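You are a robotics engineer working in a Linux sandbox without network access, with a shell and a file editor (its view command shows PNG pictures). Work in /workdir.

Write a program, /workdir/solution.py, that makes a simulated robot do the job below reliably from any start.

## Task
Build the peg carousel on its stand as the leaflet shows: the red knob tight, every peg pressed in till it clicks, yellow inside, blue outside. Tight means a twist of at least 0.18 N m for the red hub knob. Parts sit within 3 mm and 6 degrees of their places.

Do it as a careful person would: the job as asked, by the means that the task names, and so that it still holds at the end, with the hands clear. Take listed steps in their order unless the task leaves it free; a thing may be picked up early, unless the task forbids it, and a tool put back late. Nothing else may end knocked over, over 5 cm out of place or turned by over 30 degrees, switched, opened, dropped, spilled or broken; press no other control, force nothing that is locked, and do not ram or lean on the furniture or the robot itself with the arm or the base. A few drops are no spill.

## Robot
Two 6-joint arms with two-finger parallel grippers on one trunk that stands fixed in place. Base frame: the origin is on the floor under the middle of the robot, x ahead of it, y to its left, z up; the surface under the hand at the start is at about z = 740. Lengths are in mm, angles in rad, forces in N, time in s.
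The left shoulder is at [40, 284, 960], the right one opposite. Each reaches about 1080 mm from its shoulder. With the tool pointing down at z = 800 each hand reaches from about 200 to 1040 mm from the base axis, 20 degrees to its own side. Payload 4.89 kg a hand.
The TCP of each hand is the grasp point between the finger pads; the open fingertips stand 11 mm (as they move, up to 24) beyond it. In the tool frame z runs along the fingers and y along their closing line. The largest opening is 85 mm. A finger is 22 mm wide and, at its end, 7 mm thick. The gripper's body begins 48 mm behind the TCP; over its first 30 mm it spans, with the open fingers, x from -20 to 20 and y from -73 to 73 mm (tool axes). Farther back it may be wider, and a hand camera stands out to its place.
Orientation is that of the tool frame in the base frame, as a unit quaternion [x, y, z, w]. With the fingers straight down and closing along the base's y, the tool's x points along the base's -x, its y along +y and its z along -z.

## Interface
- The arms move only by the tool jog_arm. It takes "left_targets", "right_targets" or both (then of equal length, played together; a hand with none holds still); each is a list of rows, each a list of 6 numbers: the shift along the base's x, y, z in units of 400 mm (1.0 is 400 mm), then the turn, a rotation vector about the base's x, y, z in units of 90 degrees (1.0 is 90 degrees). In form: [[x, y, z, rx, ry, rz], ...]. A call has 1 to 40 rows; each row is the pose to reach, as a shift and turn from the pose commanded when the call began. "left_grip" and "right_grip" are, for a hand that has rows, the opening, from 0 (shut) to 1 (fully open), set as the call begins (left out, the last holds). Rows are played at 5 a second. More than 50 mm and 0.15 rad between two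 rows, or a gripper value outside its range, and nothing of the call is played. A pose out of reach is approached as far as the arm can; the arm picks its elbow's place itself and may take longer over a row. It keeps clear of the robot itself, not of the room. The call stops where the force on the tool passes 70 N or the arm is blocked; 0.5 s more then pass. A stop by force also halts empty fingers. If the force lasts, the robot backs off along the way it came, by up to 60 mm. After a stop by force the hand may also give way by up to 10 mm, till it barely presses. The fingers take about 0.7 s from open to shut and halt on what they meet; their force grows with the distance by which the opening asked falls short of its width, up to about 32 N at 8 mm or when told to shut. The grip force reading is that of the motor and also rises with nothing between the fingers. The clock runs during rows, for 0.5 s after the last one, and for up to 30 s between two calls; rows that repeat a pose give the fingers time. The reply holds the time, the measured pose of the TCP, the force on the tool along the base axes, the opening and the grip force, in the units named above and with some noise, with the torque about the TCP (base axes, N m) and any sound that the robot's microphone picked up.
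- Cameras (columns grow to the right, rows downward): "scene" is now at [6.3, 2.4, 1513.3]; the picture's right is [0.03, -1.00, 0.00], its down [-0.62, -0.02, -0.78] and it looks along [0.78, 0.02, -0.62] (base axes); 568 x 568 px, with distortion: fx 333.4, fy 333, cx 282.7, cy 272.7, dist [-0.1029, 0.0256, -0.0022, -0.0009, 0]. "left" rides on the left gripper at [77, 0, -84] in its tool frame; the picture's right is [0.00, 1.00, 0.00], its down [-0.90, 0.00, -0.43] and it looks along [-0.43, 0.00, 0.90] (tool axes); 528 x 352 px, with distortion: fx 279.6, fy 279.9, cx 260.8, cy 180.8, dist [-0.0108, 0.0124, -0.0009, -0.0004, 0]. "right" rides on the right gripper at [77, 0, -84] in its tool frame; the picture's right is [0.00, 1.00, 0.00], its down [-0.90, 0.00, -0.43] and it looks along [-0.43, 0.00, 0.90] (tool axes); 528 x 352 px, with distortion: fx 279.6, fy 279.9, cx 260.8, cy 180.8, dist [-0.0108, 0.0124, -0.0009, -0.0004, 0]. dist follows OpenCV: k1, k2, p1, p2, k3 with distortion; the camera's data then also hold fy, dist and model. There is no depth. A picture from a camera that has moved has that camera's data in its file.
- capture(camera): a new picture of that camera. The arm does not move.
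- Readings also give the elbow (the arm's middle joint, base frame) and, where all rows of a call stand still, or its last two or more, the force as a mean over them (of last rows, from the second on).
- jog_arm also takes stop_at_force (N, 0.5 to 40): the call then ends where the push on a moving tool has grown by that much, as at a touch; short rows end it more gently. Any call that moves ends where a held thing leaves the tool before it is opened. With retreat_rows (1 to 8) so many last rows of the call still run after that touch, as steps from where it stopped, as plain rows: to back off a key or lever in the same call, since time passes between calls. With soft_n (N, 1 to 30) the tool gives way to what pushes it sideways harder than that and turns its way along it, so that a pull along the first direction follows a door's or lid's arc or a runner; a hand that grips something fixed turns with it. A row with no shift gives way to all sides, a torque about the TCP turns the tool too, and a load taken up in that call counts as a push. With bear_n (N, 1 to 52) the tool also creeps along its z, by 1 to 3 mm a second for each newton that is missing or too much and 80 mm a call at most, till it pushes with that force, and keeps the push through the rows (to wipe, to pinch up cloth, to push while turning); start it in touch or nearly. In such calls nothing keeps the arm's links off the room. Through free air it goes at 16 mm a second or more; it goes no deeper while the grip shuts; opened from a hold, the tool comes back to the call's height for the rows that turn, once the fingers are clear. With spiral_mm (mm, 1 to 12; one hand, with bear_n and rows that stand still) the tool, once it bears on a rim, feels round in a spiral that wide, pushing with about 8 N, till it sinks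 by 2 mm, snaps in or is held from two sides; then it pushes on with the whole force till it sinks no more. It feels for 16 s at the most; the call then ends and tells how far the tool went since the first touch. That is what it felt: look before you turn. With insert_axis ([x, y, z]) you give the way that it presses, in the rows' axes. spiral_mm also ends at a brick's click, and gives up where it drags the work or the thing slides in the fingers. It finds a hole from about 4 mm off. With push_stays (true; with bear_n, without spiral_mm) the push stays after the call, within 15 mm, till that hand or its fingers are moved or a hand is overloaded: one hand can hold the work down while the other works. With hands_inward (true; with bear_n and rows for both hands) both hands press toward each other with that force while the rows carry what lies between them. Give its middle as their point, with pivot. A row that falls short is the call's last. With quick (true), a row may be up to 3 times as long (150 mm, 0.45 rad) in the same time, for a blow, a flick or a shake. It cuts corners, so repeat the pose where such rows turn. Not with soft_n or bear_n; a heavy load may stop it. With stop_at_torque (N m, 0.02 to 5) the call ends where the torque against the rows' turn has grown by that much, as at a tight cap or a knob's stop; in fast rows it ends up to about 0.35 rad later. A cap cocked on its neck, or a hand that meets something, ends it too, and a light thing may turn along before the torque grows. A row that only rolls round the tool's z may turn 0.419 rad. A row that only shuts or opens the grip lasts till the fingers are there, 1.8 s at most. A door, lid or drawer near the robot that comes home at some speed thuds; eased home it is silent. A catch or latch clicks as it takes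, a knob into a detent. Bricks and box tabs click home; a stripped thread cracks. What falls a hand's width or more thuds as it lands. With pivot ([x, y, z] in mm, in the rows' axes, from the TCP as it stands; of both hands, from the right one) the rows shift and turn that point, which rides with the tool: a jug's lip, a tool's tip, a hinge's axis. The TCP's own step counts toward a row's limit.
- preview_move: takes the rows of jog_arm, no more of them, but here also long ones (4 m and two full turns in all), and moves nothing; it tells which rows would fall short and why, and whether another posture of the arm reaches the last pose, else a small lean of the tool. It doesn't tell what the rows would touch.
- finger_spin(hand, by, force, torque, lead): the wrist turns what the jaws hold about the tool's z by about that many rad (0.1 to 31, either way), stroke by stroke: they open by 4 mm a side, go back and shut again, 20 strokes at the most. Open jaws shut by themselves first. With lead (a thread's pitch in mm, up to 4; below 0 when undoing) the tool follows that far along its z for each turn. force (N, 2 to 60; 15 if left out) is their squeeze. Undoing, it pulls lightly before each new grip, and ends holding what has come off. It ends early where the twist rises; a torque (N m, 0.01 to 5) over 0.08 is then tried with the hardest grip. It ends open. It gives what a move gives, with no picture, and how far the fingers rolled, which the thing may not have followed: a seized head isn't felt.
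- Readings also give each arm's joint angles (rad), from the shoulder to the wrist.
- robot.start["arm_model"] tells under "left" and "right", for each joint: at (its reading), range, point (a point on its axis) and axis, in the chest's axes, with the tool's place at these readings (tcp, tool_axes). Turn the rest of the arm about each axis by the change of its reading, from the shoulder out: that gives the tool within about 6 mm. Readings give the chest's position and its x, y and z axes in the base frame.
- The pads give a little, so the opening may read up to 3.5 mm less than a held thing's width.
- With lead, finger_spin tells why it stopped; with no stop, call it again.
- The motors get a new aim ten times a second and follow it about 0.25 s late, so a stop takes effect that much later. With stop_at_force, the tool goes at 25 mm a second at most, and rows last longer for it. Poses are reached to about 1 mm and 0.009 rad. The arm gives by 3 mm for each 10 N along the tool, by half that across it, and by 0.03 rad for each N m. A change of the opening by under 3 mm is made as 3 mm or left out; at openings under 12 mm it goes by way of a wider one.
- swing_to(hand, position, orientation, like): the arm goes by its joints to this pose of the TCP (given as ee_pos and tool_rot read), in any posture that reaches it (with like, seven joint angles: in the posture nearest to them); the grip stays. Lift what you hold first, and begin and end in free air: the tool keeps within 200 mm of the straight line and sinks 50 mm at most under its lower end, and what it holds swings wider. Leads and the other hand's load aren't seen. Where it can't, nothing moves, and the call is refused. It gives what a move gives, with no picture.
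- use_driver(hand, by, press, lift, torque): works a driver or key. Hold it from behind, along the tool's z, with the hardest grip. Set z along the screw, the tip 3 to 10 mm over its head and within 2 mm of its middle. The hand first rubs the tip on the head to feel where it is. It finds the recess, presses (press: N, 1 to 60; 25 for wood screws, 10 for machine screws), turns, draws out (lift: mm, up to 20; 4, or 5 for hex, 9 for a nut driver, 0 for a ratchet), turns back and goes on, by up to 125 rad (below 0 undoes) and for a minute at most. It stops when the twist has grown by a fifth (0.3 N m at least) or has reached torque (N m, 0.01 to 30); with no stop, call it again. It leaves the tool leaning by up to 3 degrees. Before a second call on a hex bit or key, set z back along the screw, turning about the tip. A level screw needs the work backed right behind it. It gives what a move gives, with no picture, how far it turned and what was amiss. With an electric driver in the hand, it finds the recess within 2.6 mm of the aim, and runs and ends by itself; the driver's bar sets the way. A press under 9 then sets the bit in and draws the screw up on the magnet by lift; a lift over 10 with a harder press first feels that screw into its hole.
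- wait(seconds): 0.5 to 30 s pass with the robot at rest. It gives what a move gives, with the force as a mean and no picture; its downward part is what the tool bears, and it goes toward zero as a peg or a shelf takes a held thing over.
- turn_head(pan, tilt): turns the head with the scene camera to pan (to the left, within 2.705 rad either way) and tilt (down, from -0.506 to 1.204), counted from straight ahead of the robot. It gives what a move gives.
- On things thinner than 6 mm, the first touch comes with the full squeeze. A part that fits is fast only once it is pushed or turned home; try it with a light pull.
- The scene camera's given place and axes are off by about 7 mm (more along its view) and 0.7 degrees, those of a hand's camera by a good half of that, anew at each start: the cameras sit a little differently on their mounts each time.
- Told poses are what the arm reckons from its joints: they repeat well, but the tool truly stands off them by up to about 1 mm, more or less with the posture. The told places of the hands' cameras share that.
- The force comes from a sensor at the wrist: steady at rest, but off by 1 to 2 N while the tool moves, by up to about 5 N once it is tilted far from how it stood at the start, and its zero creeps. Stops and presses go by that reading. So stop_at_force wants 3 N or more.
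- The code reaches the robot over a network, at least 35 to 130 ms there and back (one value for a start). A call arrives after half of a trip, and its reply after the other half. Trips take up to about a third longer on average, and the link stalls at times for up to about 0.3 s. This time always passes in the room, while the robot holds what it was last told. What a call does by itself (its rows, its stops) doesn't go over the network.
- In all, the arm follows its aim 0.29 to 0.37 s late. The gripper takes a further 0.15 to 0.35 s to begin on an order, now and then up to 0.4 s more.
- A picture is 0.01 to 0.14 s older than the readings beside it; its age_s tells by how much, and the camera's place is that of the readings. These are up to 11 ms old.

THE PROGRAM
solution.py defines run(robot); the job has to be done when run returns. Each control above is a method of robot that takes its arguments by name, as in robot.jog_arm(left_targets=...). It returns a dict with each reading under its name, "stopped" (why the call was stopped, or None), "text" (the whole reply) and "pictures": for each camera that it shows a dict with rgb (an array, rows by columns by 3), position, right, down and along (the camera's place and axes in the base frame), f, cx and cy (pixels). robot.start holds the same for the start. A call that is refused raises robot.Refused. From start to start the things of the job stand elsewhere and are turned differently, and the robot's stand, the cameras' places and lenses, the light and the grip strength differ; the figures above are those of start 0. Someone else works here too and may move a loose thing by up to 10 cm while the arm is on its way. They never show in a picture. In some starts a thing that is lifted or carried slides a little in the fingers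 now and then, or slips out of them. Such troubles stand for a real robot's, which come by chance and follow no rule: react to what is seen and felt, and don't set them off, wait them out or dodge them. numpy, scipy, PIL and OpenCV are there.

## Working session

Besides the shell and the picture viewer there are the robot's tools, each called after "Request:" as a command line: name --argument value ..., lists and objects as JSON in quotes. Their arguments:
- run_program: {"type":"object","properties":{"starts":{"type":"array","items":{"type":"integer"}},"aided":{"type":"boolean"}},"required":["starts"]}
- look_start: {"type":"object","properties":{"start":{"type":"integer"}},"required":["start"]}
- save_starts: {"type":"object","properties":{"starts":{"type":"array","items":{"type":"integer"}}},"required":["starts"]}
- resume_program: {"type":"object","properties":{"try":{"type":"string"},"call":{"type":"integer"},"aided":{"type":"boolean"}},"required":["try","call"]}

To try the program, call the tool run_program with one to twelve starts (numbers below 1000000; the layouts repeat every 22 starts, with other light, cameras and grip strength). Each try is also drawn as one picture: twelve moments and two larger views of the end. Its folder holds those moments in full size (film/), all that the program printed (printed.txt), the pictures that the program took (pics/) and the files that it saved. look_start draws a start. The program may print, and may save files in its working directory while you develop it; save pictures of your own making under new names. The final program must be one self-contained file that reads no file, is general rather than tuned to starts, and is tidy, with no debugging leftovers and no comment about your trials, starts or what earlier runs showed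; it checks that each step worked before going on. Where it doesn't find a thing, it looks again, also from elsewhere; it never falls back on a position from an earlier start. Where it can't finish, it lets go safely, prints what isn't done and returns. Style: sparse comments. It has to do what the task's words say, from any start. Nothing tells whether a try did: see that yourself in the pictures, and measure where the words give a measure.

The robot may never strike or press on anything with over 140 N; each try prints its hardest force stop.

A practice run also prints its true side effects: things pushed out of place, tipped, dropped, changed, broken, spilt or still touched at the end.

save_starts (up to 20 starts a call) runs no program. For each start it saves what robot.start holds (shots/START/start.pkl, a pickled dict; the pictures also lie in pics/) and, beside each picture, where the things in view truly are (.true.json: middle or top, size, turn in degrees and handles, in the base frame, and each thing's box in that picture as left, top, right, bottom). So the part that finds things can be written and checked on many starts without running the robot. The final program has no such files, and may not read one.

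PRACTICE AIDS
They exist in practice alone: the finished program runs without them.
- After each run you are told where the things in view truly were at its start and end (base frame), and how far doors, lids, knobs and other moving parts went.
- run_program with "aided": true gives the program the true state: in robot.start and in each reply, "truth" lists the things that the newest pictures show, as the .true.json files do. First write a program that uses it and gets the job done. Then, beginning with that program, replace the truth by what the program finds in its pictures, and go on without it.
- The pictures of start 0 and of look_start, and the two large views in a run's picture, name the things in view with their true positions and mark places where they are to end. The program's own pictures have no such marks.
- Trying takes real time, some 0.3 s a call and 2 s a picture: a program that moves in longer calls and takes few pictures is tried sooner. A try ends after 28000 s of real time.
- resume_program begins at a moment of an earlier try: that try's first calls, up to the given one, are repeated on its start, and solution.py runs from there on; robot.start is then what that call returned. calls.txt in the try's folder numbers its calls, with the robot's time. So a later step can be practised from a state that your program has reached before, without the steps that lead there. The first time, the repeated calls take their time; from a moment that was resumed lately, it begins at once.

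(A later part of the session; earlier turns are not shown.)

```bash
cd /workdir && cat src/46_bench.py src/47_plan.py
```

```text
STOCK = {("arm", "white"): 6, ("disc", "teal"): 1, ("knob", "red"): 1, ("peg", "yellow"): 6, ("peg", "blue"): 6}


class Bench:
    """What is known of the things on the table. Doubted ones count only as obstacles."""

    def __init__(self, stand):
        self.stand = Thing("stand", stand, "wood")
        self.things, self.doubted = [self.stand], []
        self.grid = level_grid(stand[:2, 3], 640, 4.0, TABLE)
        self.bare, self.paper = np.zeros((2, *self.grid.shape[:2]), np.float32)
        self.facing = np.arctan2(stand[1, 3], stand[0, 3])

    def all(self, kind, colour=None):
        return [t for t in self.things if t.kind == kind and colour in (None, t.colour)]

    def loose(self, kind, colour=None):
        return [t for t in self.all(kind, colour) if not t.fitted_to]

    def fitted(self, kind, colour=None):
        return [t for t in self.all(kind, colour) if t.fitted_to]

    def missing(self):
        return [sort for sort, count in STOCK.items() if len(self.all(*sort)) < count]

    def doubt(self, thing):
        if thing in self.things:
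            self.things.remove(thing)
            self.doubted.append(thing)

    def riders(self, base):
        if base.kind == "block":
            return [peg for peg in map(self.peg_in, self.holes()) if peg]
        return [t for t in self.things if t.fitted_to is base]

    def move(self, base, pose):
        """Gives a thing a new pose, along with what it carries."""
        for thing in self.riders(base):
            self.move(thing, pose @ inverse(base.pose) @ thing.pose)
        base.pose = pose

    def holes(self):
        return [block.pose @ flat(x, y, BLOCK_HEIGHT - STEM) for block in self.all("block") for x, y in BLOCK_HOLES]

    def peg_in(self, hole):
        return next((peg for peg in self.all("peg") if not peg.rest and gap_between(peg.pose, hole)[0] < 10), None)

    def map_ground(self, view):
        for ground, name in ((self.bare, "table"), (self.paper, "white")):
            mask, seen = view.sample(view.masks[name], self.grid)
            np.maximum(ground, cv2.blur(mask * seen, (3, 3)), out=ground)

    def on_bare_table(self, points, margin):
        inside = cv2.distanceTransform(np.uint8(self.bare > 0.7), cv2.DIST_L2, 5) * 4.0
        return View.pick(inside, (points - self.grid[0, 0])[..., 1::-1] / 4.0) > margin

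    def find_leaflet(self):
        pose = spot_leaflet(self.grid, self.paper * (1 - self.bare), self.bare, self.facing)
        if pose is not None:
            self.things.append(Thing("leaflet", pose, "white"))

    @staticmethod
    def cover(view, things, spare=1):
        """A mask of where these things show."""
        mask = np.zeros_like(view.clear)
        for thing in things:
            for body in BODIES[thing.kind]:
                points = apply(thing.pose, body)
                if ((points - view.eye) @ view.pose[:3, 2]).mean() > 20:
                    view.paint(mask, points, 1)
        return cv2.dilate(mask, np.ones((2 * spare + 1,) * 2, np.uint8))

    def hidden(self, view, thing):
        """A mask of what may stand between the camera and a thing."""
        def in_front(other):
            nearer = np.hypot(*(other.middle - view.eye)[:2]) < np.hypot(*(thing.middle - view.eye)[:2]) - 8
            rise = other.middle[2] - thing.middle[2]
            return rise > (-40 if nearer and other.kind == thing.kind == "peg" else 6)

        return self.cover(view, [other for other in self.things if other is not thing and in_front(other)])

    def fit(self, views, thing, give, reaches=(5, 3, 2), axes=None, yaws=(0,)):
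        """The pose near its known one that agrees best with these views, and how well it does."""
        masks = [self.hidden(view, thing) for view in views]
        if thing.kind == "knob" and not thing.rest:
            give, yaws = (*give[:5], 0.3), (0, -15, 15)

        def match(pose, reach):
            return [e for view, mask in zip(views, masks) for e in thing_edges(thing, view, pose, reach, mask)]

        fits = [fit_pose(match, thing.pose @ flat(0, 0, 0, yaw * DEG), give, reaches, axes) for yaw in yaws]
        return max(fits, key=lambda fit: fit[1])

    def in_view(self, view, thing, marks=None):
        marks = MARKS[thing.kind] if marks is None else marks
        hidden, seen = view.sample(self.hidden(view, thing), apply(thing.pose, marks))
        return (seen & (hidden < 0.5)).mean()

    @staticmethod
    def shows(view, thing, colour):
        mask, seen = view.sample(view.masks[colour], apply(thing.pose, MARKS[thing.kind]))
        return (mask * seen).mean()

    @staticmethod
    def face_agrees(view, thing):
        """Whether holes show as the pose has it: an arm has its sockets on top, the knob its hole below."""
        def hole_at(x, top):
            rings = (apply(thing.pose, circle(radius, top * upright, x)) for radius in (1.5, 5.5))
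            inner, outer = (np.median(view.sample(view.rgb[..., 0], ring)[0]) for ring in rings)
            return inner < 0.75 * outer

        upright = thing.pose[2, 2] > 0
        if thing.kind not in ("arm", "knob") or abs(thing.pose[2, 2]) < 0.8:
            return True
        if thing.kind == "knob":
            return upright != hole_at(0, KNOB_HEIGHT)
        return not upright or any(hole_at(x, SOCKET_HEIGHT) for x in SOCKETS.values())

    def notice(self, view):
        """Brings the things that stand upright on the table or in a hole up to date with a picture."""
        self.map_ground(view)
        for thing in self.loose("arm") + self.loose("disc") + self.loose("knob"):
            if self.shows(view, thing, "table") > 0.6:
                self.things.remove(thing)
        spotted = [Thing("arm", pose, "white") for pose in spot_arms(view, TABLE)]
        spotted += [Thing("disc", pose, "teal") for pose in spot_round(view, "teal", 44, TABLE, 4)]
        spotted += [Thing("knob", pose, "red") for pose in spot_round(view, "red", 15, TABLE, KNOB_HEIGHT)]
        spotted += [Thing("block", pose, "wood") for pose in spot_block(view, self.stand.pose)]
        for thing in spotted:
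            if self.in_view(view, thing) > 0.8:
                thing.pose, share = self.fit([view], thing, (30, 30, 0, 0, 0, 0.3))
                if share > 0.7 and self.face_agrees(view, thing):
                    self.enter(thing)
        self.notice_pegs(view, self.holes())
        self.notice_pegs(view, [arm.pose @ flat(x, 0, 9) for arm in self.fitted("arm") for x in SOCKETS.values()])

    def enter(self, new):
        known = sorted(self.loose(new.kind, new.colour), key=lambda old: np.linalg.norm(old.middle - new.middle))
        if new.kind == "block" and known:
            self.move(known[0], min(turned_round(new.pose, 2), key=lambda pose: gap_between(pose, known[0].pose)[1]))
        elif known and (new.kind != "arm" or np.linalg.norm(known[0].middle - new.middle) < 11):
            known[0].pose = new.pose
        else:
            self.things.append(new)

    def notice_pegs(self, view, holes):
        for hole, colour in itertools.product(holes, SOCKETS):
            peg = Thing("peg", hole, colour)
            if ("peg", colour) not in self.missing() or self.peg_in(hole):
                continue
            if self.shows(view, peg, colour) > 0.2 and self.in_view(view, peg) > 0.5:
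                square = self.fit([view], peg, (1, 1, 1, 0.02, 0.02, 0))
                turned = self.fit([view], peg, (0.5, 0.5, 1, 0.02, 0.02, 0.2), yaws=range(0, 180, 30))
                peg.pose, share = turned if turned[1] > square[1] + 0.12 else square
                if share > 0.75:
                    self.things.append(peg)

    def unexplained(self, view, colour, level):
        """A mask of where a colour shows over this level with no known thing to account for it."""
        known = [t for t in self.things if t.colour == colour or t.kind == "leaflet"]
        return view.masks[colour] * (1 - self.cover(view, known + [self.stand] * (level < TABLE + 50), 2))

    def spot_stray(self, views, kind, colour):
        """Where a part seems to lie on the table, the block or the stand, or None."""
        best = (0.17, None)
        for level, radius in ((TABLE, 650), (TABLE + BLOCK_HEIGHT, 650), (TABLE + STAND_HEIGHT, 230)):
            grid = ground_below(views[0], level + 8, 2.0)
            image = votes(views, [self.unexplained(view, colour, level) for view in views], grid)
            score, pose = spot_patch(grid, image * (np.linalg.norm(grid - self.stand.middle, axis=-1) < radius), kind)
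            if score > best[0]:
                best = (score, pose)
        return best[1]

    def notice_stray(self, views, kind, colour, near):
        """Finds a part in any pose, from several views of the place where it fell."""
        lying = self.spot_stray(views, kind, colour)
        spots, found = [near if lying is None else lying], []
        if kind in ("arm", "peg"):
            masks = [self.unexplained(view, colour, float(near[2, 3])) for view in views]
            spots += spot_slanted(views, masks, near[:3, 3], kind)
        give = (10, 10, 10, 0.25 if kind == "disc" else 0.01, 0.25, 0.3)
        for spot, rest in itertools.product(spots, RESTS[kind][kind == "peg":]):
            for pose in turned_round(spot @ flat(0, 0, -8), 8 if kind == "knob" and abs(rest[2, 2]) < 0.5 else 2):
                part = Thing(kind, pose @ rest, colour)
                part.pose, share = self.fit(views, part, give, (12, 8, 5, 3, 2), spot)
                if sum(self.in_view(view, part) for view in views if self.face_agrees(view, part)) > 1.2:
                    found.append((share, part))
        share, part = max(found, key=lambda item: item[0], default=(0, None))
        if share > 0.55:
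            self.things.append(part)


WIDTH = {"arm": 12.0, "disc": 31.0, "knob": 31.5, "peg": 12.0}
OPEN = {"arm": 20.0, "disc": 44.0, "knob": 45.0, "peg": 24.0}
STANDOFF = {"arm": 30.0, "disc": 34.0, "knob": 30.0, "peg": 42.0}
LIFT = {"arm": 22.0, "disc": 36.0, "knob": 22.0, "peg": 19.0}
HANDLES = {"arm": [(18, 0, 12), (114, 0, 12), (0, 0, EYE_HEIGHT), (131, 0, SOCKET_HEIGHT)],
           "disc": circle(36, 3, n=8), "knob": [(0, 0, KNOB_HEIGHT)], "peg": np.zeros((0, 3)),
           "block": box_points((-52, 0, 52), (-30, 30), (BLOCK_HEIGHT,))}
Way = namedtuple("Way", "cost part hand grasp goal")
Slide = namedtuple("Slide", "thing hand start stroke pushes")
HOVER = 8.0
BLOCK_LEEWAY = 38.0
SHUT = gripper_balls(0)
LEANS = np.arange(-55, 51, 5) * DEG
# How a fallen part is put down to bring it nearer to upright. An arm, let go past its balance, tips the rest of the way.
RIGHTED = {("arm", 1): laid("arm", 15, 39), ("arm", 2): laid("arm", 15, -39), ("arm", 3): laid("arm", 17, 129),
           ("knob", 1): RESTS["knob"][0], ("knob", 2): RESTS["knob"][1],
           ("peg", 1): RESTS["peg"][0], ("peg", 2): RESTS["peg"][0]}


def pinch(yaw, lean, lowest, level, width):
    """A tool pose with the fingers down to lowest, and their pads centred on the z axis at level."""
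    sin, cos, height = abs(np.sin(lean)), np.cos(lean), level - lowest
    back = -11 * cos - height * sin / cos
    front = min(-11 * cos + height * cos / max(sin, 1e-6), back + 22 / cos)
    tips = (-np.sign(lean) * (back + front) / 2, 0, lowest + 11 * sin)
    return flat(0, 0, 0, yaw) @ tool_pose(tips, 0, lean) @ flat(0, 0, -fingertip(width))


@cache
def grasps(kind, rest):
    """Tool poses in the frame of a part that rests in this way, and what speaks against each."""
    found, all_round = [], kind in ("disc", "knob") and not rest
    for lean, yaw in itertools.product(LEANS, np.arange(0, 2, 1 / 16 if all_round else 1) * np.pi):
        if all_round:
            found.append((pinch(yaw, lean, 5, 12, 31), 0))
        elif kind == "knob":
            head = apply(RESTS[kind][rest], MIDDLES[kind])
            found.append((tool_pose(head, yaw, lean) @ flat(0, 0, 2 - fingertip(31)), 0))
            found.append((pinch(yaw, lean, 2, 9, 31), 10))
        elif kind == "arm":
            grasp = pinch(yaw, lean, 9.5, 14, 12) if rest else pinch(yaw, lean, 2.5, 11, 12)
            found += [(flat(x, 0, 0) @ grasp, 2 * yaw + extra) for x, extra in ((-26, 0), (32, 30), (-43, 30))]
        elif rest:
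            places = ((16, 0, 0), (26, 0, 0), (0, 0, 0), (-14, 0, 0), (28, 5, 4), (28, -5, 4))
            found += [(flat(x, y, z) @ pinch(yaw, lean, 2, 11, 12), abs(x - 16) + 20 * z) for x, y, z in places]
        else:
            found += [(pinch(yaw, lean, lowest, lowest + 14, 12), lowest - 44) for lowest in (44, 55)]
    return inverse(RESTS[kind][rest]) @ np.array([pose for pose, _ in found]), np.array([cost for _, cost in found])


def backed(T, kind):
    """Where the open fingers stand before they slide over a thing."""
    along = T[..., :3, 2]
    return shifted(T, along * STANDOFF[kind] / np.minimum(along[..., 2:], -0.6))


def cheapest(cost):
    return np.unravel_index(cost.argmin(), cost.shape) if np.isfinite(cost).any() else None


class Reach:
    """What it costs each hand to hold a part with each grasp at each of some poses."""

    def __init__(self, planner, part, poses, upright=False, among=slice(None), without=()):
        self.hands, kind = planner.hands, part.kind
        self.grasps, cost = (values[among] for values in grasps(kind, part.rest))
        self.tools = np.array(poses)[:, None] @ self.grasps
        self.stages = np.array([self.tools, backed(self.tools, kind), shifted(self.tools, LIFT[kind] * UP)])
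        lean = np.arccos(np.minimum(-self.tools[..., 2, 2], 1)) / DEG
        self.cost = np.array([cost + lean + self.strain(hand) for hand in self.hands])
        self.cost[:, lean > (1 if upright else 62)] = np.inf
        self.obstacles = [planner.obstacles(hand, [part, *without], parked=True) for hand in self.hands]
        self.balls, self.checked = gripper_balls(OPEN[kind]), set()

    def strain(self, hand):
        q = hand.kin.joints(self.tools)
        within = hand.kin.reaches(self.stages, 0.05).all(0)
        strain = 30 * np.maximum(0.6 - q[..., 2], 0) + 4 * np.maximum(abs(q[..., 5]) - 1.6, 0) + abs(q[..., 5])
        return np.where(within, strain, np.inf)

    def confirm(self, h, p, g):
        """Whether an entry stands as it is; one that is cramped gets dearer."""
        if (h, p, g) in self.checked:
            return True
        self.checked.add((h, p, g))
        room = np.inf
        for T in self.stages[:, p, g]:
            if room > 0:
                room = min(room, self.hands[h].room(T, self.balls, self.obstacles[h]))
        if room < 1.5:
            self.cost[h, p, g] += 25 if room > 0 else np.inf
        return room >= 1.5

    def least(self):
        while (best := cheapest(self.cost)) and not self.confirm(*best):
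            pass
        return self.cost.min()

    def best_grasps(self, count=10):
        best = set()
        for h, cost in enumerate(self.cost):
            order = np.argwhere(np.isfinite(cost))[np.argsort(cost[np.isfinite(cost)])]
            found = set()
            for p, g in order:
                if len(found) < count and g not in found and (self.confirm(h, p, g) or np.isfinite(cost[p, g])):
                    found.add(g)
            best |= found
        return best


class Planner:
    def __init__(self, bench, hands):
        self.bench, self.hands = bench, hands

    @staticmethod
    def parked(hand):
        return tool_pose((400, 560 if hand.side == "left" else -560, 1100), 0)

    def obstacles(self, hand, without=(), parked=False):
        other = self.hands[self.hands[0] is hand]
        pose = self.parked(other) if parked else other.pose
        things = [t for t in self.bench.things + self.bench.doubted if t not in without and t is not hand.held]
        return Obstacles(things, np.vstack([carried(pose, other.load()), other.links(pose)]))

    def route(self, hand, goal):
        """Rows to a pose that keep clear of everything, or None. The room asked for grows away from both ends."""
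        kin, balls, obstacles = hand.kin, hand.load(), self.obstacles(hand)
        ends = [(T, min(hand.room(T, balls, obstacles), 6) - 2) for T in (hand.aim, goal)]

        def clear(stops, margin):
            for a, b in zip(stops, stops[1:]):
                for T in kin.sweep(a, b, 0.5):
                    needed = min(room + margin / 180 * np.dot(gap_between(T, end), (1, 100)) for end, room in ends)
                    if hand.room(T, balls, obstacles) < min(needed, margin):
                        return False
            return True

        def way_up(T, level, margin):
            away = unit((T[:3, 3] - self.bench.stand.middle) * (1, 1, 0))
            for shift in (None, -50 * T[:3, 2], 40 * away + 15 * UP, 90 * away + 15 * UP, *circle(70, 5, n=12)):
                stops = [T] if shift is None else [T, shifted(T, shift)]
                stops += [kin.raised(stops[-1], level)] if level > stops[-1][2, 3] else []
                if kin.reaches(np.array(stops))[1:].all() and clear(stops, margin):
                    return stops
            return None

        for margin, height in itertools.product((22, 10), (0, 150, 200, 260, 330, 400)):
            up, down = (way_up(T, TABLE + height, margin) for T in (hand.aim, goal))
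            if up and down and clear([up[-1], down[-1]], margin):
                stops = up + down[::-1]
                return np.concatenate([kin.sweep(a, b, margin / 22) for a, b in zip(stops, stops[1:])] + [[goal]])
        return None

    def viewpoints(self, hand, point, distance, yaw=0.0, lean=0.0, aside=0.0, firm=1.0, unlike=()):
        """Tool poses that show a point, the best first. yaw counts from the line out of the shoulder."""
        out, hub = np.arctan2(*(point - hand.kin.shoulder)[1::-1]), self.bench.stand.middle
        poses, costs = [], []
        for y, l in itertools.product(np.arange(-165, 166, 15) * DEG, np.arange(-60, 61, 10) * DEG):
            centred = tool_pose(point, out + y, l)
            for tilt, farther in itertools.product((0, -0.2, 0.25), (0, 50, 110)):
                ray = unit(CAMERA_AXIS + (tilt, aside, 0))
                poses.append(shifted(centred, -centred[:3, :3] @ (CAMERA_PLACE + (distance + farther) * ray)))
                costs.append(firm * (abs(y - yaw) + abs(l - lean)) + abs(tilt) + farther / 200)
        poses = np.array(poses)
        sights = unit(poses[:, :3, 3] + poses[:, :3, :3] @ CAMERA_PLACE - point)
        costs += np.arccos(np.minimum(sights[:, 2], 1)) ** 2
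        for view in unlike:
            costs += 3 * np.maximum(0.45 - np.linalg.norm(sights - unit(view.eye - point), axis=1), 0)
        if point[2] < hub[2] - 30:
            past_rim = point + sights * (hub[2] - point[2]) / np.maximum(sights[:, 2:], 0.1) - hub
            costs += np.maximum(STAND_RADIUS + 45 - np.linalg.norm(past_rim, axis=1), 0) / 12
        poses = poses[np.argsort(costs)]
        balls, obstacles = gripper_balls(85), self.obstacles(hand)
        poses = poses[hand.kin.reaches(poses, 0.08) & (poses[:, 2, 3] > TABLE + 140)]
        return (T for T in poses if hand.room(T, balls, obstacles) > 24)

    def uncluttered(self, part, poses):
        clutter = Obstacles([t for kind in RESTS for t in self.bench.loose(kind) if t is not part])
        return [pose for pose in poses if clutter.room(carried(pose, BALLS[part.kind]), 1, -np.inf) > 0]

    def carry(self, part, goals, upright=False):
        """The best way to take a part to one of these poses, or None."""
        goals = self.uncluttered(part, goals)
        if not goals:
            return None
        here, there = Reach(self, part, [part.pose]), Reach(self, part, goals, upright)
        while best := cheapest(here.cost + there.cost):
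            h, p, g = best
            if here.confirm(h, 0, g) and there.confirm(h, p, g):
                return Way(here.cost[h, 0, g] + there.cost[best], part, self.hands[h], here.grasps[g], goals[p])
        return None

    def stopover(self, part, goals, upright=False):
        """Like carry, but to a resting place from which another grasp gets it to a goal."""
        goals = self.uncluttered(part, goals)
        taking = goals and Reach(self, part, [part.pose]).best_grasps()
        giving = taking and Reach(self, part, goals, upright).best_grasps()
        spots = giving and self.resting_places(part, RESTS[part.kind][part.rest])
        if not spots:
            return None
        among = sorted(taking | giving)
        here, between = Reach(self, part, [part.pose], among=among), Reach(self, part, spots, among=among)
        there = Reach(self, part, goals, upright, among)
        while True:
            first, second = here.cost + between.cost, between.cost + 2 * there.cost.min(1, keepdims=True)
            total = first.min((0, 2)) + second.min((0, 2)) + np.arange(len(spots)) * 10 / len(spots)
            if not np.isfinite(total).any():
                return None
            s = total.argmin()
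            (h, g), (h2, g2) = cheapest(first[:, s]), cheapest(second[:, s])
            if (here.confirm(h, 0, g) and there.confirm(h2, there.cost[h2, :, g2].argmin(), g2)
                    and between.confirm(h, s, g) and between.confirm(h2, s, g2)):
                return Way(total[s], part, self.hands[h], here.grasps[g], spots[s])

    def righting(self, part):
        """The next move toward standing a fallen part up again, or None."""
        if (part.kind, part.rest) not in RIGHTED:
            return None
        goals = self.resting_places(part, RIGHTED[part.kind, part.rest], 60.0)[:300]
        return self.carry(part, goals) or self.stopover(part, goals)

    def clearing(self, part):
        """A way to take a peg that hems a part in to a hole farther off, or None."""
        def apart(pose):
            return round(np.linalg.norm(pose[:2, 3] - part.middle[:2]))

        pegs = [peg for peg in self.bench.loose("peg") if peg is not part and not peg.rest]
        pegs.sort(key=lambda peg: apart(peg.pose))
        groups = (pegs[:count] for count in range(len(pegs) + 1))
        in_the_way = next((g for g in groups if Reach(self, part, [part.pose], without=g).least() < np.inf), [])
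        for peg in reversed(in_the_way):
            holes = sorted(self.resting_places(peg, RESTS["peg"][0]), key=apart, reverse=True)
            for distance, poses in itertools.groupby(holes, apart):
                if distance > apart(peg.pose) + 10 and (way := self.carry(peg, list(poses))):
                    return way
        return None

    def resting_places(self, part, rest, spacing=35.0):
        """Free holes of the block for an upright peg, else free spots on the table, the nearest first."""
        bench = self.bench
        if rest is RESTS["peg"][0]:
            holes = [hole for hole in bench.holes() if not bench.peg_in(hole)]
            return self.uncluttered(part, [pose for hole in holes for pose in turned_round(hole, 8)])
        points = level_grid(bench.stand.middle, 480, spacing, TABLE).reshape(-1, 3)
        points = points[bench.on_bare_table(points, 30) & (np.linalg.norm(points[:, :2], axis=1) < 900)]
        points = points[np.argsort(np.linalg.norm(points - part.middle, axis=1))]
        if not len(points):
            return []
        turns = 12 if part.kind == "arm" or part.rest else 4
        poses = np.array([pose @ rest for point in points for pose in turned_round(frame(point), turns)])
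        balls, obstacles = BALLS[part.kind], Obstacles([t for t in bench.things if t is not part])
        spread = np.einsum("pij,bj->pbi", poses[:, :3, :3], balls[:, :3]) + poses[:, None, :3, 3]
        poses = poses[bench.on_bare_table(spread, 26).all(1)]
        return [pose for pose in poses if obstacles.room(carried(pose, balls), 35, -np.inf) >= 35]

    def touches(self, points, without=()):
        """Hands, and poses in which their shut fingertips come down to one of these points, the best first."""
        options, angles = [], list(itertools.product(np.arange(-165, 166, 15) * DEG, np.arange(-60, 51, 5) * DEG))
        for hand, point in itertools.product(self.hands, points):
            out = np.arctan2(*(point - hand.kin.shoulder)[1::-1])
            poses = np.array([shifted(pinch(out + yaw, lean, 0, 0.01, 0), point) for yaw, lean in angles])
            within = hand.kin.reaches(poses, 0.05) & hand.kin.reaches(shifted(poses, HOVER * UP), 0.05)
            options += [(abs(lean) + abs(np.sin(yaw)) / 3 + abs(yaw) / 20, hand, pose)
                        for (yaw, lean), pose, ok in zip(angles, poses, within) if ok]
        obstacles = {hand: self.obstacles(hand, without, parked=True) for hand in self.hands}
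        options.sort(key=lambda option: option[0])
        clear = ((hand, pose) for _, hand, pose in options
                 if all(hand.room(T, SHUT, obstacles[hand]) > 2 for T in (pose, shifted(pose, HOVER * UP))))
        return list(itertools.islice(clear, 40))

    def drag(self, part):
        """A way to slide a part, or its block, to where the part is easier to get at, or None."""
        bench, hub = self.bench, self.bench.stand.middle
        thing = next((block for block in bench.all("block") if part in bench.riders(block)), part)
        moving, home = [thing, *bench.riders(thing)], thing.pose
        others, balls = Obstacles([t for t in bench.things if t not in moving]), carried(home, BALLS[thing.kind])
        needed = min(others.room(balls, 5, -np.inf), 4) - 1
        tops = balls[:, :3] + balls[:, 3:] * UP
        handles = tops[tops[:, 2] > tops[:, 2].max() - 4][::2] if thing.rest else apply(home, HANDLES[thing.kind])
        on_top = [(hand, start, False) for hand, start in self.touches(handles, [thing])]

        def prospect(pull):
            bench.move(thing, shifted(home, pull))
            cost = Reach(self, part, [part.pose]).least()
            distance = min(np.linalg.norm(part.middle - hand.kin.shoulder) for hand in self.hands)
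            covered = max(STAND_RADIUS + 40 - np.linalg.norm(part.middle - hub), 0)
            bench.move(thing, home)
            return min(cost, 200) + distance / 5 + covered

        def allowed(pull):
            if thing is not part and np.linalg.norm(thing.dragged + pull) > BLOCK_LEEWAY:
                return False
            if thing.middle[2] > hub[2] and np.linalg.norm(thing.middle + pull - hub) > STAND_RADIUS - 20:
                return False
            return all(others.room(balls + np.r_[k / 5 * pull, 0], 5, -np.inf) > needed for k in range(1, 6))

        def from_behind(pull):
            points = thing.middle - np.arange(0, 120, 2)[:, None] * unit(pull)
            points[:, 2] = max((balls[:, 2] - balls[:, 3]).mean() + 5, TABLE + 3)
            gaps = (np.linalg.norm(points[:, None, :2] - balls[:, :2], axis=2) - balls[:, 3]).min(1)
            return [(hand, start, True) for hand, start in self.touches(points[gaps > 16][:1])]

        lengths = (75, 40) if thing is part and thing.middle[2] < TABLE + 20 else (22, 15)
        for pull in sorted(filter(allowed, np.vstack([circle(length, 0, n=12) for length in lengths])), key=prospect):
            for hand, start, pushes in from_behind(pull) + on_top if thing.rest else on_top:
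                stroke = pull + 7 * pushes * unit(pull)
                path, obstacles = straight(start, shifted(start, stroke), 12), self.obstacles(hand, moving, parked=True)
                if (hand.kin.reaches(shifted(path, HOVER * UP)).all()
                        and all(hand.room(T, SHUT, obstacles) > 2 for T in [*path, shifted(path[-1], HOVER * UP)])):
                    return Slide(thing, hand, start, stroke, pushes)
        return None
```

```bash
cd /workdir && cat src/50_job.py
```

```text
# How far above its seat a part meets its pin, post or hole, and how far once it has gone on or in.
MOUTH = {"arm": PIN_TOP, "disc": POST_TOP - DISC_SEAT, "knob": POST_TOP - KNOB_SEAT + 1, "peg": STEM}
ENTERED = {"arm": 2.5, "disc": 2.5, "knob": 10.0, "peg": 8.0}


def has_entered(part, goal):
    offset = part.pose[:3, 3] - goal[:3, 3]
    return np.hypot(*offset[:2]) < 4 and abs(offset[2]) < ENTERED[part.kind] and gap_between(part.pose, goal)[1] < 0.22


class Worker:
    """Looking, travelling and handling, common to all steps of the job."""

    def __init__(self, robot):
        self.robot = robot
        self.hands = [Hand(robot, side) for side in ("left", "right")]
        self.bench = self.planner = None

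    def travel(self, hand, goal, opening=None):
        """Goes to a pose, with the fingers no wider on the way than need be."""
        widening = 0 if opening is None else opening - hand.opening
        if widening < -2:
            hand.set_opening(opening)
        path = self.planner.route(hand, goal)
        if path is None:
            raise Setback(f"the {hand.side} hand has no clear way")
        if not hand.play(path) or gap_between(hand.pose, goal)[0] > 5:
            hand.aim = hand.pose
            raise Setback(f"the {hand.side} hand was stopped on its way")
        if widening > 2:
            hand.set_opening(opening)

    def park(self, hand):
        if gap_between(hand.aim, Planner.parked(hand))[0] > 5:
            self.travel(hand, Planner.parked(hand))

    def make_way_for(self, hand):
        self.park(self.hands[self.hands[0] is hand])

    def nearer_hand(self, point):
        return min(self.hands, key=lambda hand: np.linalg.norm(point - hand.kin.shoulder))

    def look_at(self, point, distance, hand=None, **wishes):
        """A list with one view of a point, or with none if no hand can be brought there."""
        hand = hand or self.nearer_hand(point)
        self.make_way_for(hand)
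        for pose in itertools.islice(self.planner.viewpoints(hand, point, distance, **wishes), 5):
            if self.planner.route(hand, pose) is not None:
                self.travel(hand, pose, 85)
                return [hand.look()]
        return []

    def look_round(self, point, distance):
        views = []
        for yaw in (-70, 0, 70):
            views += self.look_at(point, distance, yaw=yaw * DEG, unlike=views)
        return views

    def look_aside(self, hand):
        """A view from a little to one side, or None if there is no room."""
        balls, obstacles = hand.load(), self.planner.obstacles(hand)
        for up, aside in itertools.product((0, 25), (22, -22)):
            pose = shifted(hand.aim, aside * hand.aim[:3, 1] + up * UP)
            if hand.kin.reaches(pose) and hand.room(pose, balls, obstacles) > 4 and hand.line(pose, 12):
                return hand.look()
        return None

    def find_stand(self):
        views = [View(self.robot.start["pictures"][hand.side], hand.pose, hand.opening) for hand in self.hands]
        for (x, y, yaw), (hand, side) in itertools.product(((620, 400, 0), (620, 330, -0.7), (520, 520, 0.7)),
                                                           zip(self.hands, (1, -1))):
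            place, score = spot_stand(views)
            if score > 0.4:
                self.bench = Bench(frame(place))
                self.planner = Planner(self.bench, self.hands)
                return
            hand.play(hand.kin.sweep(hand.aim, tool_pose((x, side * y, 1150), side * yaw, 40 * DEG)))
            views.append(hand.look())
        raise Setback("the stand is not to be seen")

    def calibrate(self, hand):
        """Finds the stand's pose, and how this hand's camera sits and shows colours."""
        stand, views = self.bench.stand, []
        for distance, yaw, lean, aside in ((300, 0, -20, 0.3), (300, -50, 0, -0.3), (220, -105, 0, 0.15),
                                           (210, 0, 10, 0.0), (300, 50, 0, 0.3), (220, 105, 0, -0.15)):
            views += self.look_at(stand.middle, distance, hand, yaw=yaw * DEG, lean=lean * DEG, aside=aside, firm=3)
        if len(views) < 3:
            raise Setback(f"the {hand.side} hand cannot get a look at the stand")
        mount, pose, share = calibrate(views, frame(spot_stand(views)[0]))
        if share < 0.5:
            raise Setback("the stand is not where it seemed to be")
        hand.mount, hand.gain = mount, hand.gain * white_balance(views, pose)
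        if self.bench.fitted("arm"):
            self.bench.move(stand, flat(*pose[:3, 3], yaw_of(stand.pose)))
            return
        far_right = self.bench.facing - 30 * DEG
        yaw = far_right + wrap(hub_yaw(views, pose) - far_right, 60 * DEG)
        stand.pose, _ = fit_pose(lambda at, reach: [shape_edges(view, at, LUGS, "lug", reach) for view in views],
                                 pose @ flat(0, 0, 0, yaw), (0, 0, 0, 0, 0, 0.05), (2, 1.5))
        for view in views:
            view.rgb *= np.float32(white_balance([view], pose))
            self.bench.map_ground(view)

    def around_stand(self, bearings, radius):
        angles = self.bench.facing + np.array(bearings) * DEG
        return [self.bench.stand.middle + (radius * np.cos(a), radius * np.sin(a), -STAND_HEIGHT) for a in angles]

    def survey(self, point, hand=None):
        views = self.look_at(np.r_[point[:2], TABLE], 330, hand, firm=0.15)
        for view in views:
            self.bench.notice(view)
        return views

    def get_bearings(self):
        if not self.bench:
            self.find_stand()
        for hand, side in zip(self.hands[::-1], (-1, 1)):
            self.calibrate(hand)
            for point in self.around_stand(side * np.array([115, 85, 50]), 310):
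                self.survey(point, hand)
        self.bench.find_leaflet()
        self.search([block.middle for block in self.bench.all("block")])

    def search(self, likely):
        """Looks at these places, then all round, till every part is accounted for."""
        bench = self.bench
        points = [bench.stand.middle, *self.around_stand((-140, -100, -65, -30, 30, 65, 100, 140, 180), 260),
                  *self.around_stand((125, 95, 65, 40, -40, -65, -95, -125), 450),
                  *self.around_stand((-60, -100, -140, 180, 140, 100, 60), 135)]
        if likely:
            points.sort(key=lambda point: np.linalg.norm(point - likely[0]))
        for point in likely + points:
            overview = self.survey(point) if bench.missing() else []
            for sort in bench.missing() if overview else ():
                spot = bench.spot_stray(overview, *sort) if sort in bench.missing() else None
                views = [] if spot is None else self.look_round(spot[:3, 3], 240)
                for view in views:
                    bench.notice(view)
                if views and sort in bench.missing():
                    bench.notice_stray(views, *sort, spot)
        bench.doubted.clear()

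    def find_again(self, thing):
        self.bench.doubt(thing)
        self.search([thing.middle])

    def refit_stand(self, views):
        stand = self.bench.stand
        masks = [self.bench.hidden(view, stand) for view in views]
        pose, share = fit_pose(lambda at, reach: [ring_edges(v, at, reach, mask) for v, mask in zip(views, masks)],
                               stand.pose, (5, 5, 0, 0, 0, 0))
        if share < 0.35:
            raise Setback("the stand is not where it was", stand)
        self.bench.move(stand, pose)

    def refit_block(self, view):
        """Finds the block's pose anew, and returns the change."""
        block = self.bench.all("block")[0]
        pose, share = self.bench.fit([view], block, (5, 5, 0, 0, 0, 0.05), (9, 5, 3, 2))
        change = pose @ inverse(block.pose) if share > 0.7 else np.eye(4)
        self.bench.move(block, change @ block.pose)
        return change

    def pick(self, way):
        """Closes the fingers on a part, after a last look at it."""
        hand, part, grasp = way.hand, way.part, way.grasp
        self.make_way_for(hand)
        self.travel(hand, backed(part.pose @ grasp, part.kind), OPEN[part.kind])
        give = (4, 4, 0, 0, 0, 0.05 if part.kind == "arm" or part.rest else 0)
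        view = hand.look()
        if self.bench.in_view(view, part) > 0.3:
            pose, share = self.bench.fit([view], part, give, (9, 5, 3, 2), frame(part.middle))
            if share < (0.4 if part.rest else 0.55):
                raise Setback(f"the {part.name} is not where it was", part)
            part.pose = pose
        hand.line(backed(part.pose @ grasp, part.kind))
        if not hand.line(part.pose @ grasp, stop_at_force=6):
            if gap_between(hand.pose, part.pose @ grasp)[0] > 2.5:
                raise Setback(f"the fingers met something beside the {part.name}", part)
            hand.line(shifted(hand.pose, 1.5 * UP))
        hand.set_opening(0)
        if not -4 < hand.opening - WIDTH[part.kind] < 6:
            raise Setback(f"the fingers did not close on the {part.name}", part)
        across = hand.pose[:3, 1]
        part.pose = shifted(part.pose, (hand.pose[:3, 3] - part.middle) @ across * across)
        pose, share = self.bench.fit([hand.look()], part, give, axes=frame(part.middle))
        part.pose = pose if share > 0.55 else part.pose
        hand.take(part)

    @staticmethod
    def lift(hand):
        if not hand.line(shifted(hand.aim, LIFT[hand.held.kind] * UP), stop_at_force=20):
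            part, hand.held = hand.held, None
            raise Setback(f"the {part.name} did not come up", part)

    def check_grip(self, hand, view):
        """Finds how the held part sits in the fingers now."""
        part = hand.held
        if hand.is_empty():
            raise Setback(f"the {part.name} has slipped out")
        pose, share = self.bench.fit([view], part, (0.5, 0.5, 0, 0, 0, 0), (3, 2))
        if share < 0.75:
            pads = hand.pose @ flat(0, 0, 12)
            slid, better = self.bench.fit([view], part, (3, 0.3, 5, 0.005, 0.1, 0.005), (12, 8, 5, 3, 2), pads)
            pose = slid if better > share + 0.15 else pose
        part.pose = pose
        hand.take(part)

    @staticmethod
    def lower(hand, goal, force=5):
        """Lowers the held part till it touches, and returns how far above the goal that is."""
        hand.line(hand.over(goal, -9), stop_at_force=force)
        if hand.is_empty():
            raise Setback(f"the {hand.held.name} has slipped out")
        return hand.held.pose[2, 3] - goal[2, 3]

    def slip_on(self, hand, goal):
        """Lowers the held part into or onto its seat, feeling round if it stops on the rim."""
        part = hand.held
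        hand.line(hand.over(goal, MOUTH[part.kind] + 3))
        if all(self.lower(hand, goal) > ENTERED[part.kind] for _ in range(2)):
            hand.play([hand.aim] * 2, bear_n=6, spiral_mm=3, insert_axis=[0, 0, -1])
            hand.ease()
            if hand.is_empty() or part.pose[2, 3] - goal[2, 3] > ENTERED[part.kind]:
                hand.line(hand.over(goal, LIFT[part.kind]), 8)
                raise Setback(f"the {part.name} did not go in")

    def tap_in(self, hand, hole):
        """Feels for a hole of the block by tapping with the held peg, since a spiral would drag the block along."""
        aside = hand.aim[:3, 1]
        taps = sorted(itertools.product(range(-6, 7, 2), (0, -1.5, 1.5)), key=lambda tap: np.hypot(tap[0], 3 * tap[1]))
        for x, y in taps[:13]:
            spot = shifted(hole, x * np.cross(aside, UP) + y * aside)
            hand.line(hand.over(spot, LIFT["peg"]))
            if self.lower(hand, spot) < 7:
                return
            hand.line(hand.over(spot, LIFT["peg"]))
        raise Setback(f"the {hand.held.name} did not go into the block")

    @staticmethod
    def let_go(hand):
        kind, hand.held = hand.held.kind, None
        one_finger_below = abs(hand.pose[2, 1]) > 0.4
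        hand.set_opening(hand.opening + 3.5 if one_finger_below else OPEN[kind])
        hand.line(backed(hand.aim, kind), 12)

    def set_down(self, hand, spot):
        part = hand.held
        self.travel(hand, hand.over(spot, LIFT[part.kind]))
        view = hand.look()
        self.check_grip(hand, view)
        if part.kind == "peg" and not part.rest:
            spot = self.refit_block(view) @ spot
            self.tap_in(hand, spot)
        else:
            self.lower(hand, spot, 4)
        self.let_go(hand)
        part.pose = spot

    def shift(self, way):
        """Takes a part to a resting place, if there is a way, and tells whether it did."""
        if way:
            fallen = way.part.rest
            self.pick(way)
            self.lift(way.hand)
            self.set_down(way.hand, way.goal)
            if fallen and way.part.kind != "peg":
                self.find_again(way.part)
        return bool(way)

    def drag(self, part):
        """Slides a part, or the block it stands in, a little way with the fingertips, and tells whether it did."""
        plan = self.planner.drag(part)
        if plan:
            thing, hand, start, pull, pushes = plan
            self.make_way_for(hand)
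            self.travel(hand, shifted(start, HOVER * UP), 0)
            if pushes:
                if hand.line(start, stop_at_force=5):
                    hand.line(shifted(start, pull), stop_at_force=12)
            elif not hand.line(shifted(start, -5 * UP), stop_at_force=3):
                pressed = shifted(hand.pose, -(5 if thing.kind == "block" else 2) * UP)
                hand.play([pressed, *straight(pressed, shifted(pressed, pull), 5)], stop_at_force=30)
            hand.line(shifted(hand.pose, HOVER * UP))
            self.bench.move(thing, shifted(thing.pose, pull))
            thing.dragged += pull
            self.find_again(part)
        return bool(plan)

    def put_away(self, hand):
        """Sets the held part down where there is room, or else on what lies below it."""
        part, balls, obstacles = hand.held, hand.load(), self.planner.obstacles(hand)

        def suits(spot):
            down, up = (hand.over(spot, height) for height in (0, LIFT[part.kind]))
            return (hand.kin.reaches(np.array([down, up]), 0.05).all() and hand.room(up, balls, obstacles) > 4
                    and hand.room(down, gripper_balls(OPEN[part.kind]), obstacles) > 0)

        with suppress(Setback, StopIteration):
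            self.set_down(hand, next(filter(suits, self.planner.resting_places(part, RESTS[part.kind][part.rest]))))
        if hand.held and not hand.is_empty():
            hand.line(shifted(hand.aim, (TABLE - hand.aim[2, 3]) * UP), stop_at_force=4)
            self.let_go(hand)

    def free_hands(self):
        """Empties the hands and takes them out from among the things. Returns the parts that they had."""
        parts = [hand.held for hand in self.hands if hand.held]
        for hand in self.hands:
            if hand.held and not hand.is_empty():
                self.put_away(hand)
            if hand.held:
                self.bench.things.remove(hand.held)
                hand.held = None
            if hand.room(hand.pose, hand.load(), self.planner.obstacles(hand)) < 6:
                hand.ease()
                hand.set_opening(hand.opening + 5)
                hand.line(backed(hand.aim, "peg"), 10)
        return parts

    def recover(self, doubted):
        parts = self.free_hands()
        if doubted is self.bench.stand:
            self.calibrate(self.nearer_hand(doubted.middle))
        elif doubted:
            parts.append(doubted)
        for part in parts:
            self.bench.doubt(part)
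        self.search([part.middle for part in parts])
```

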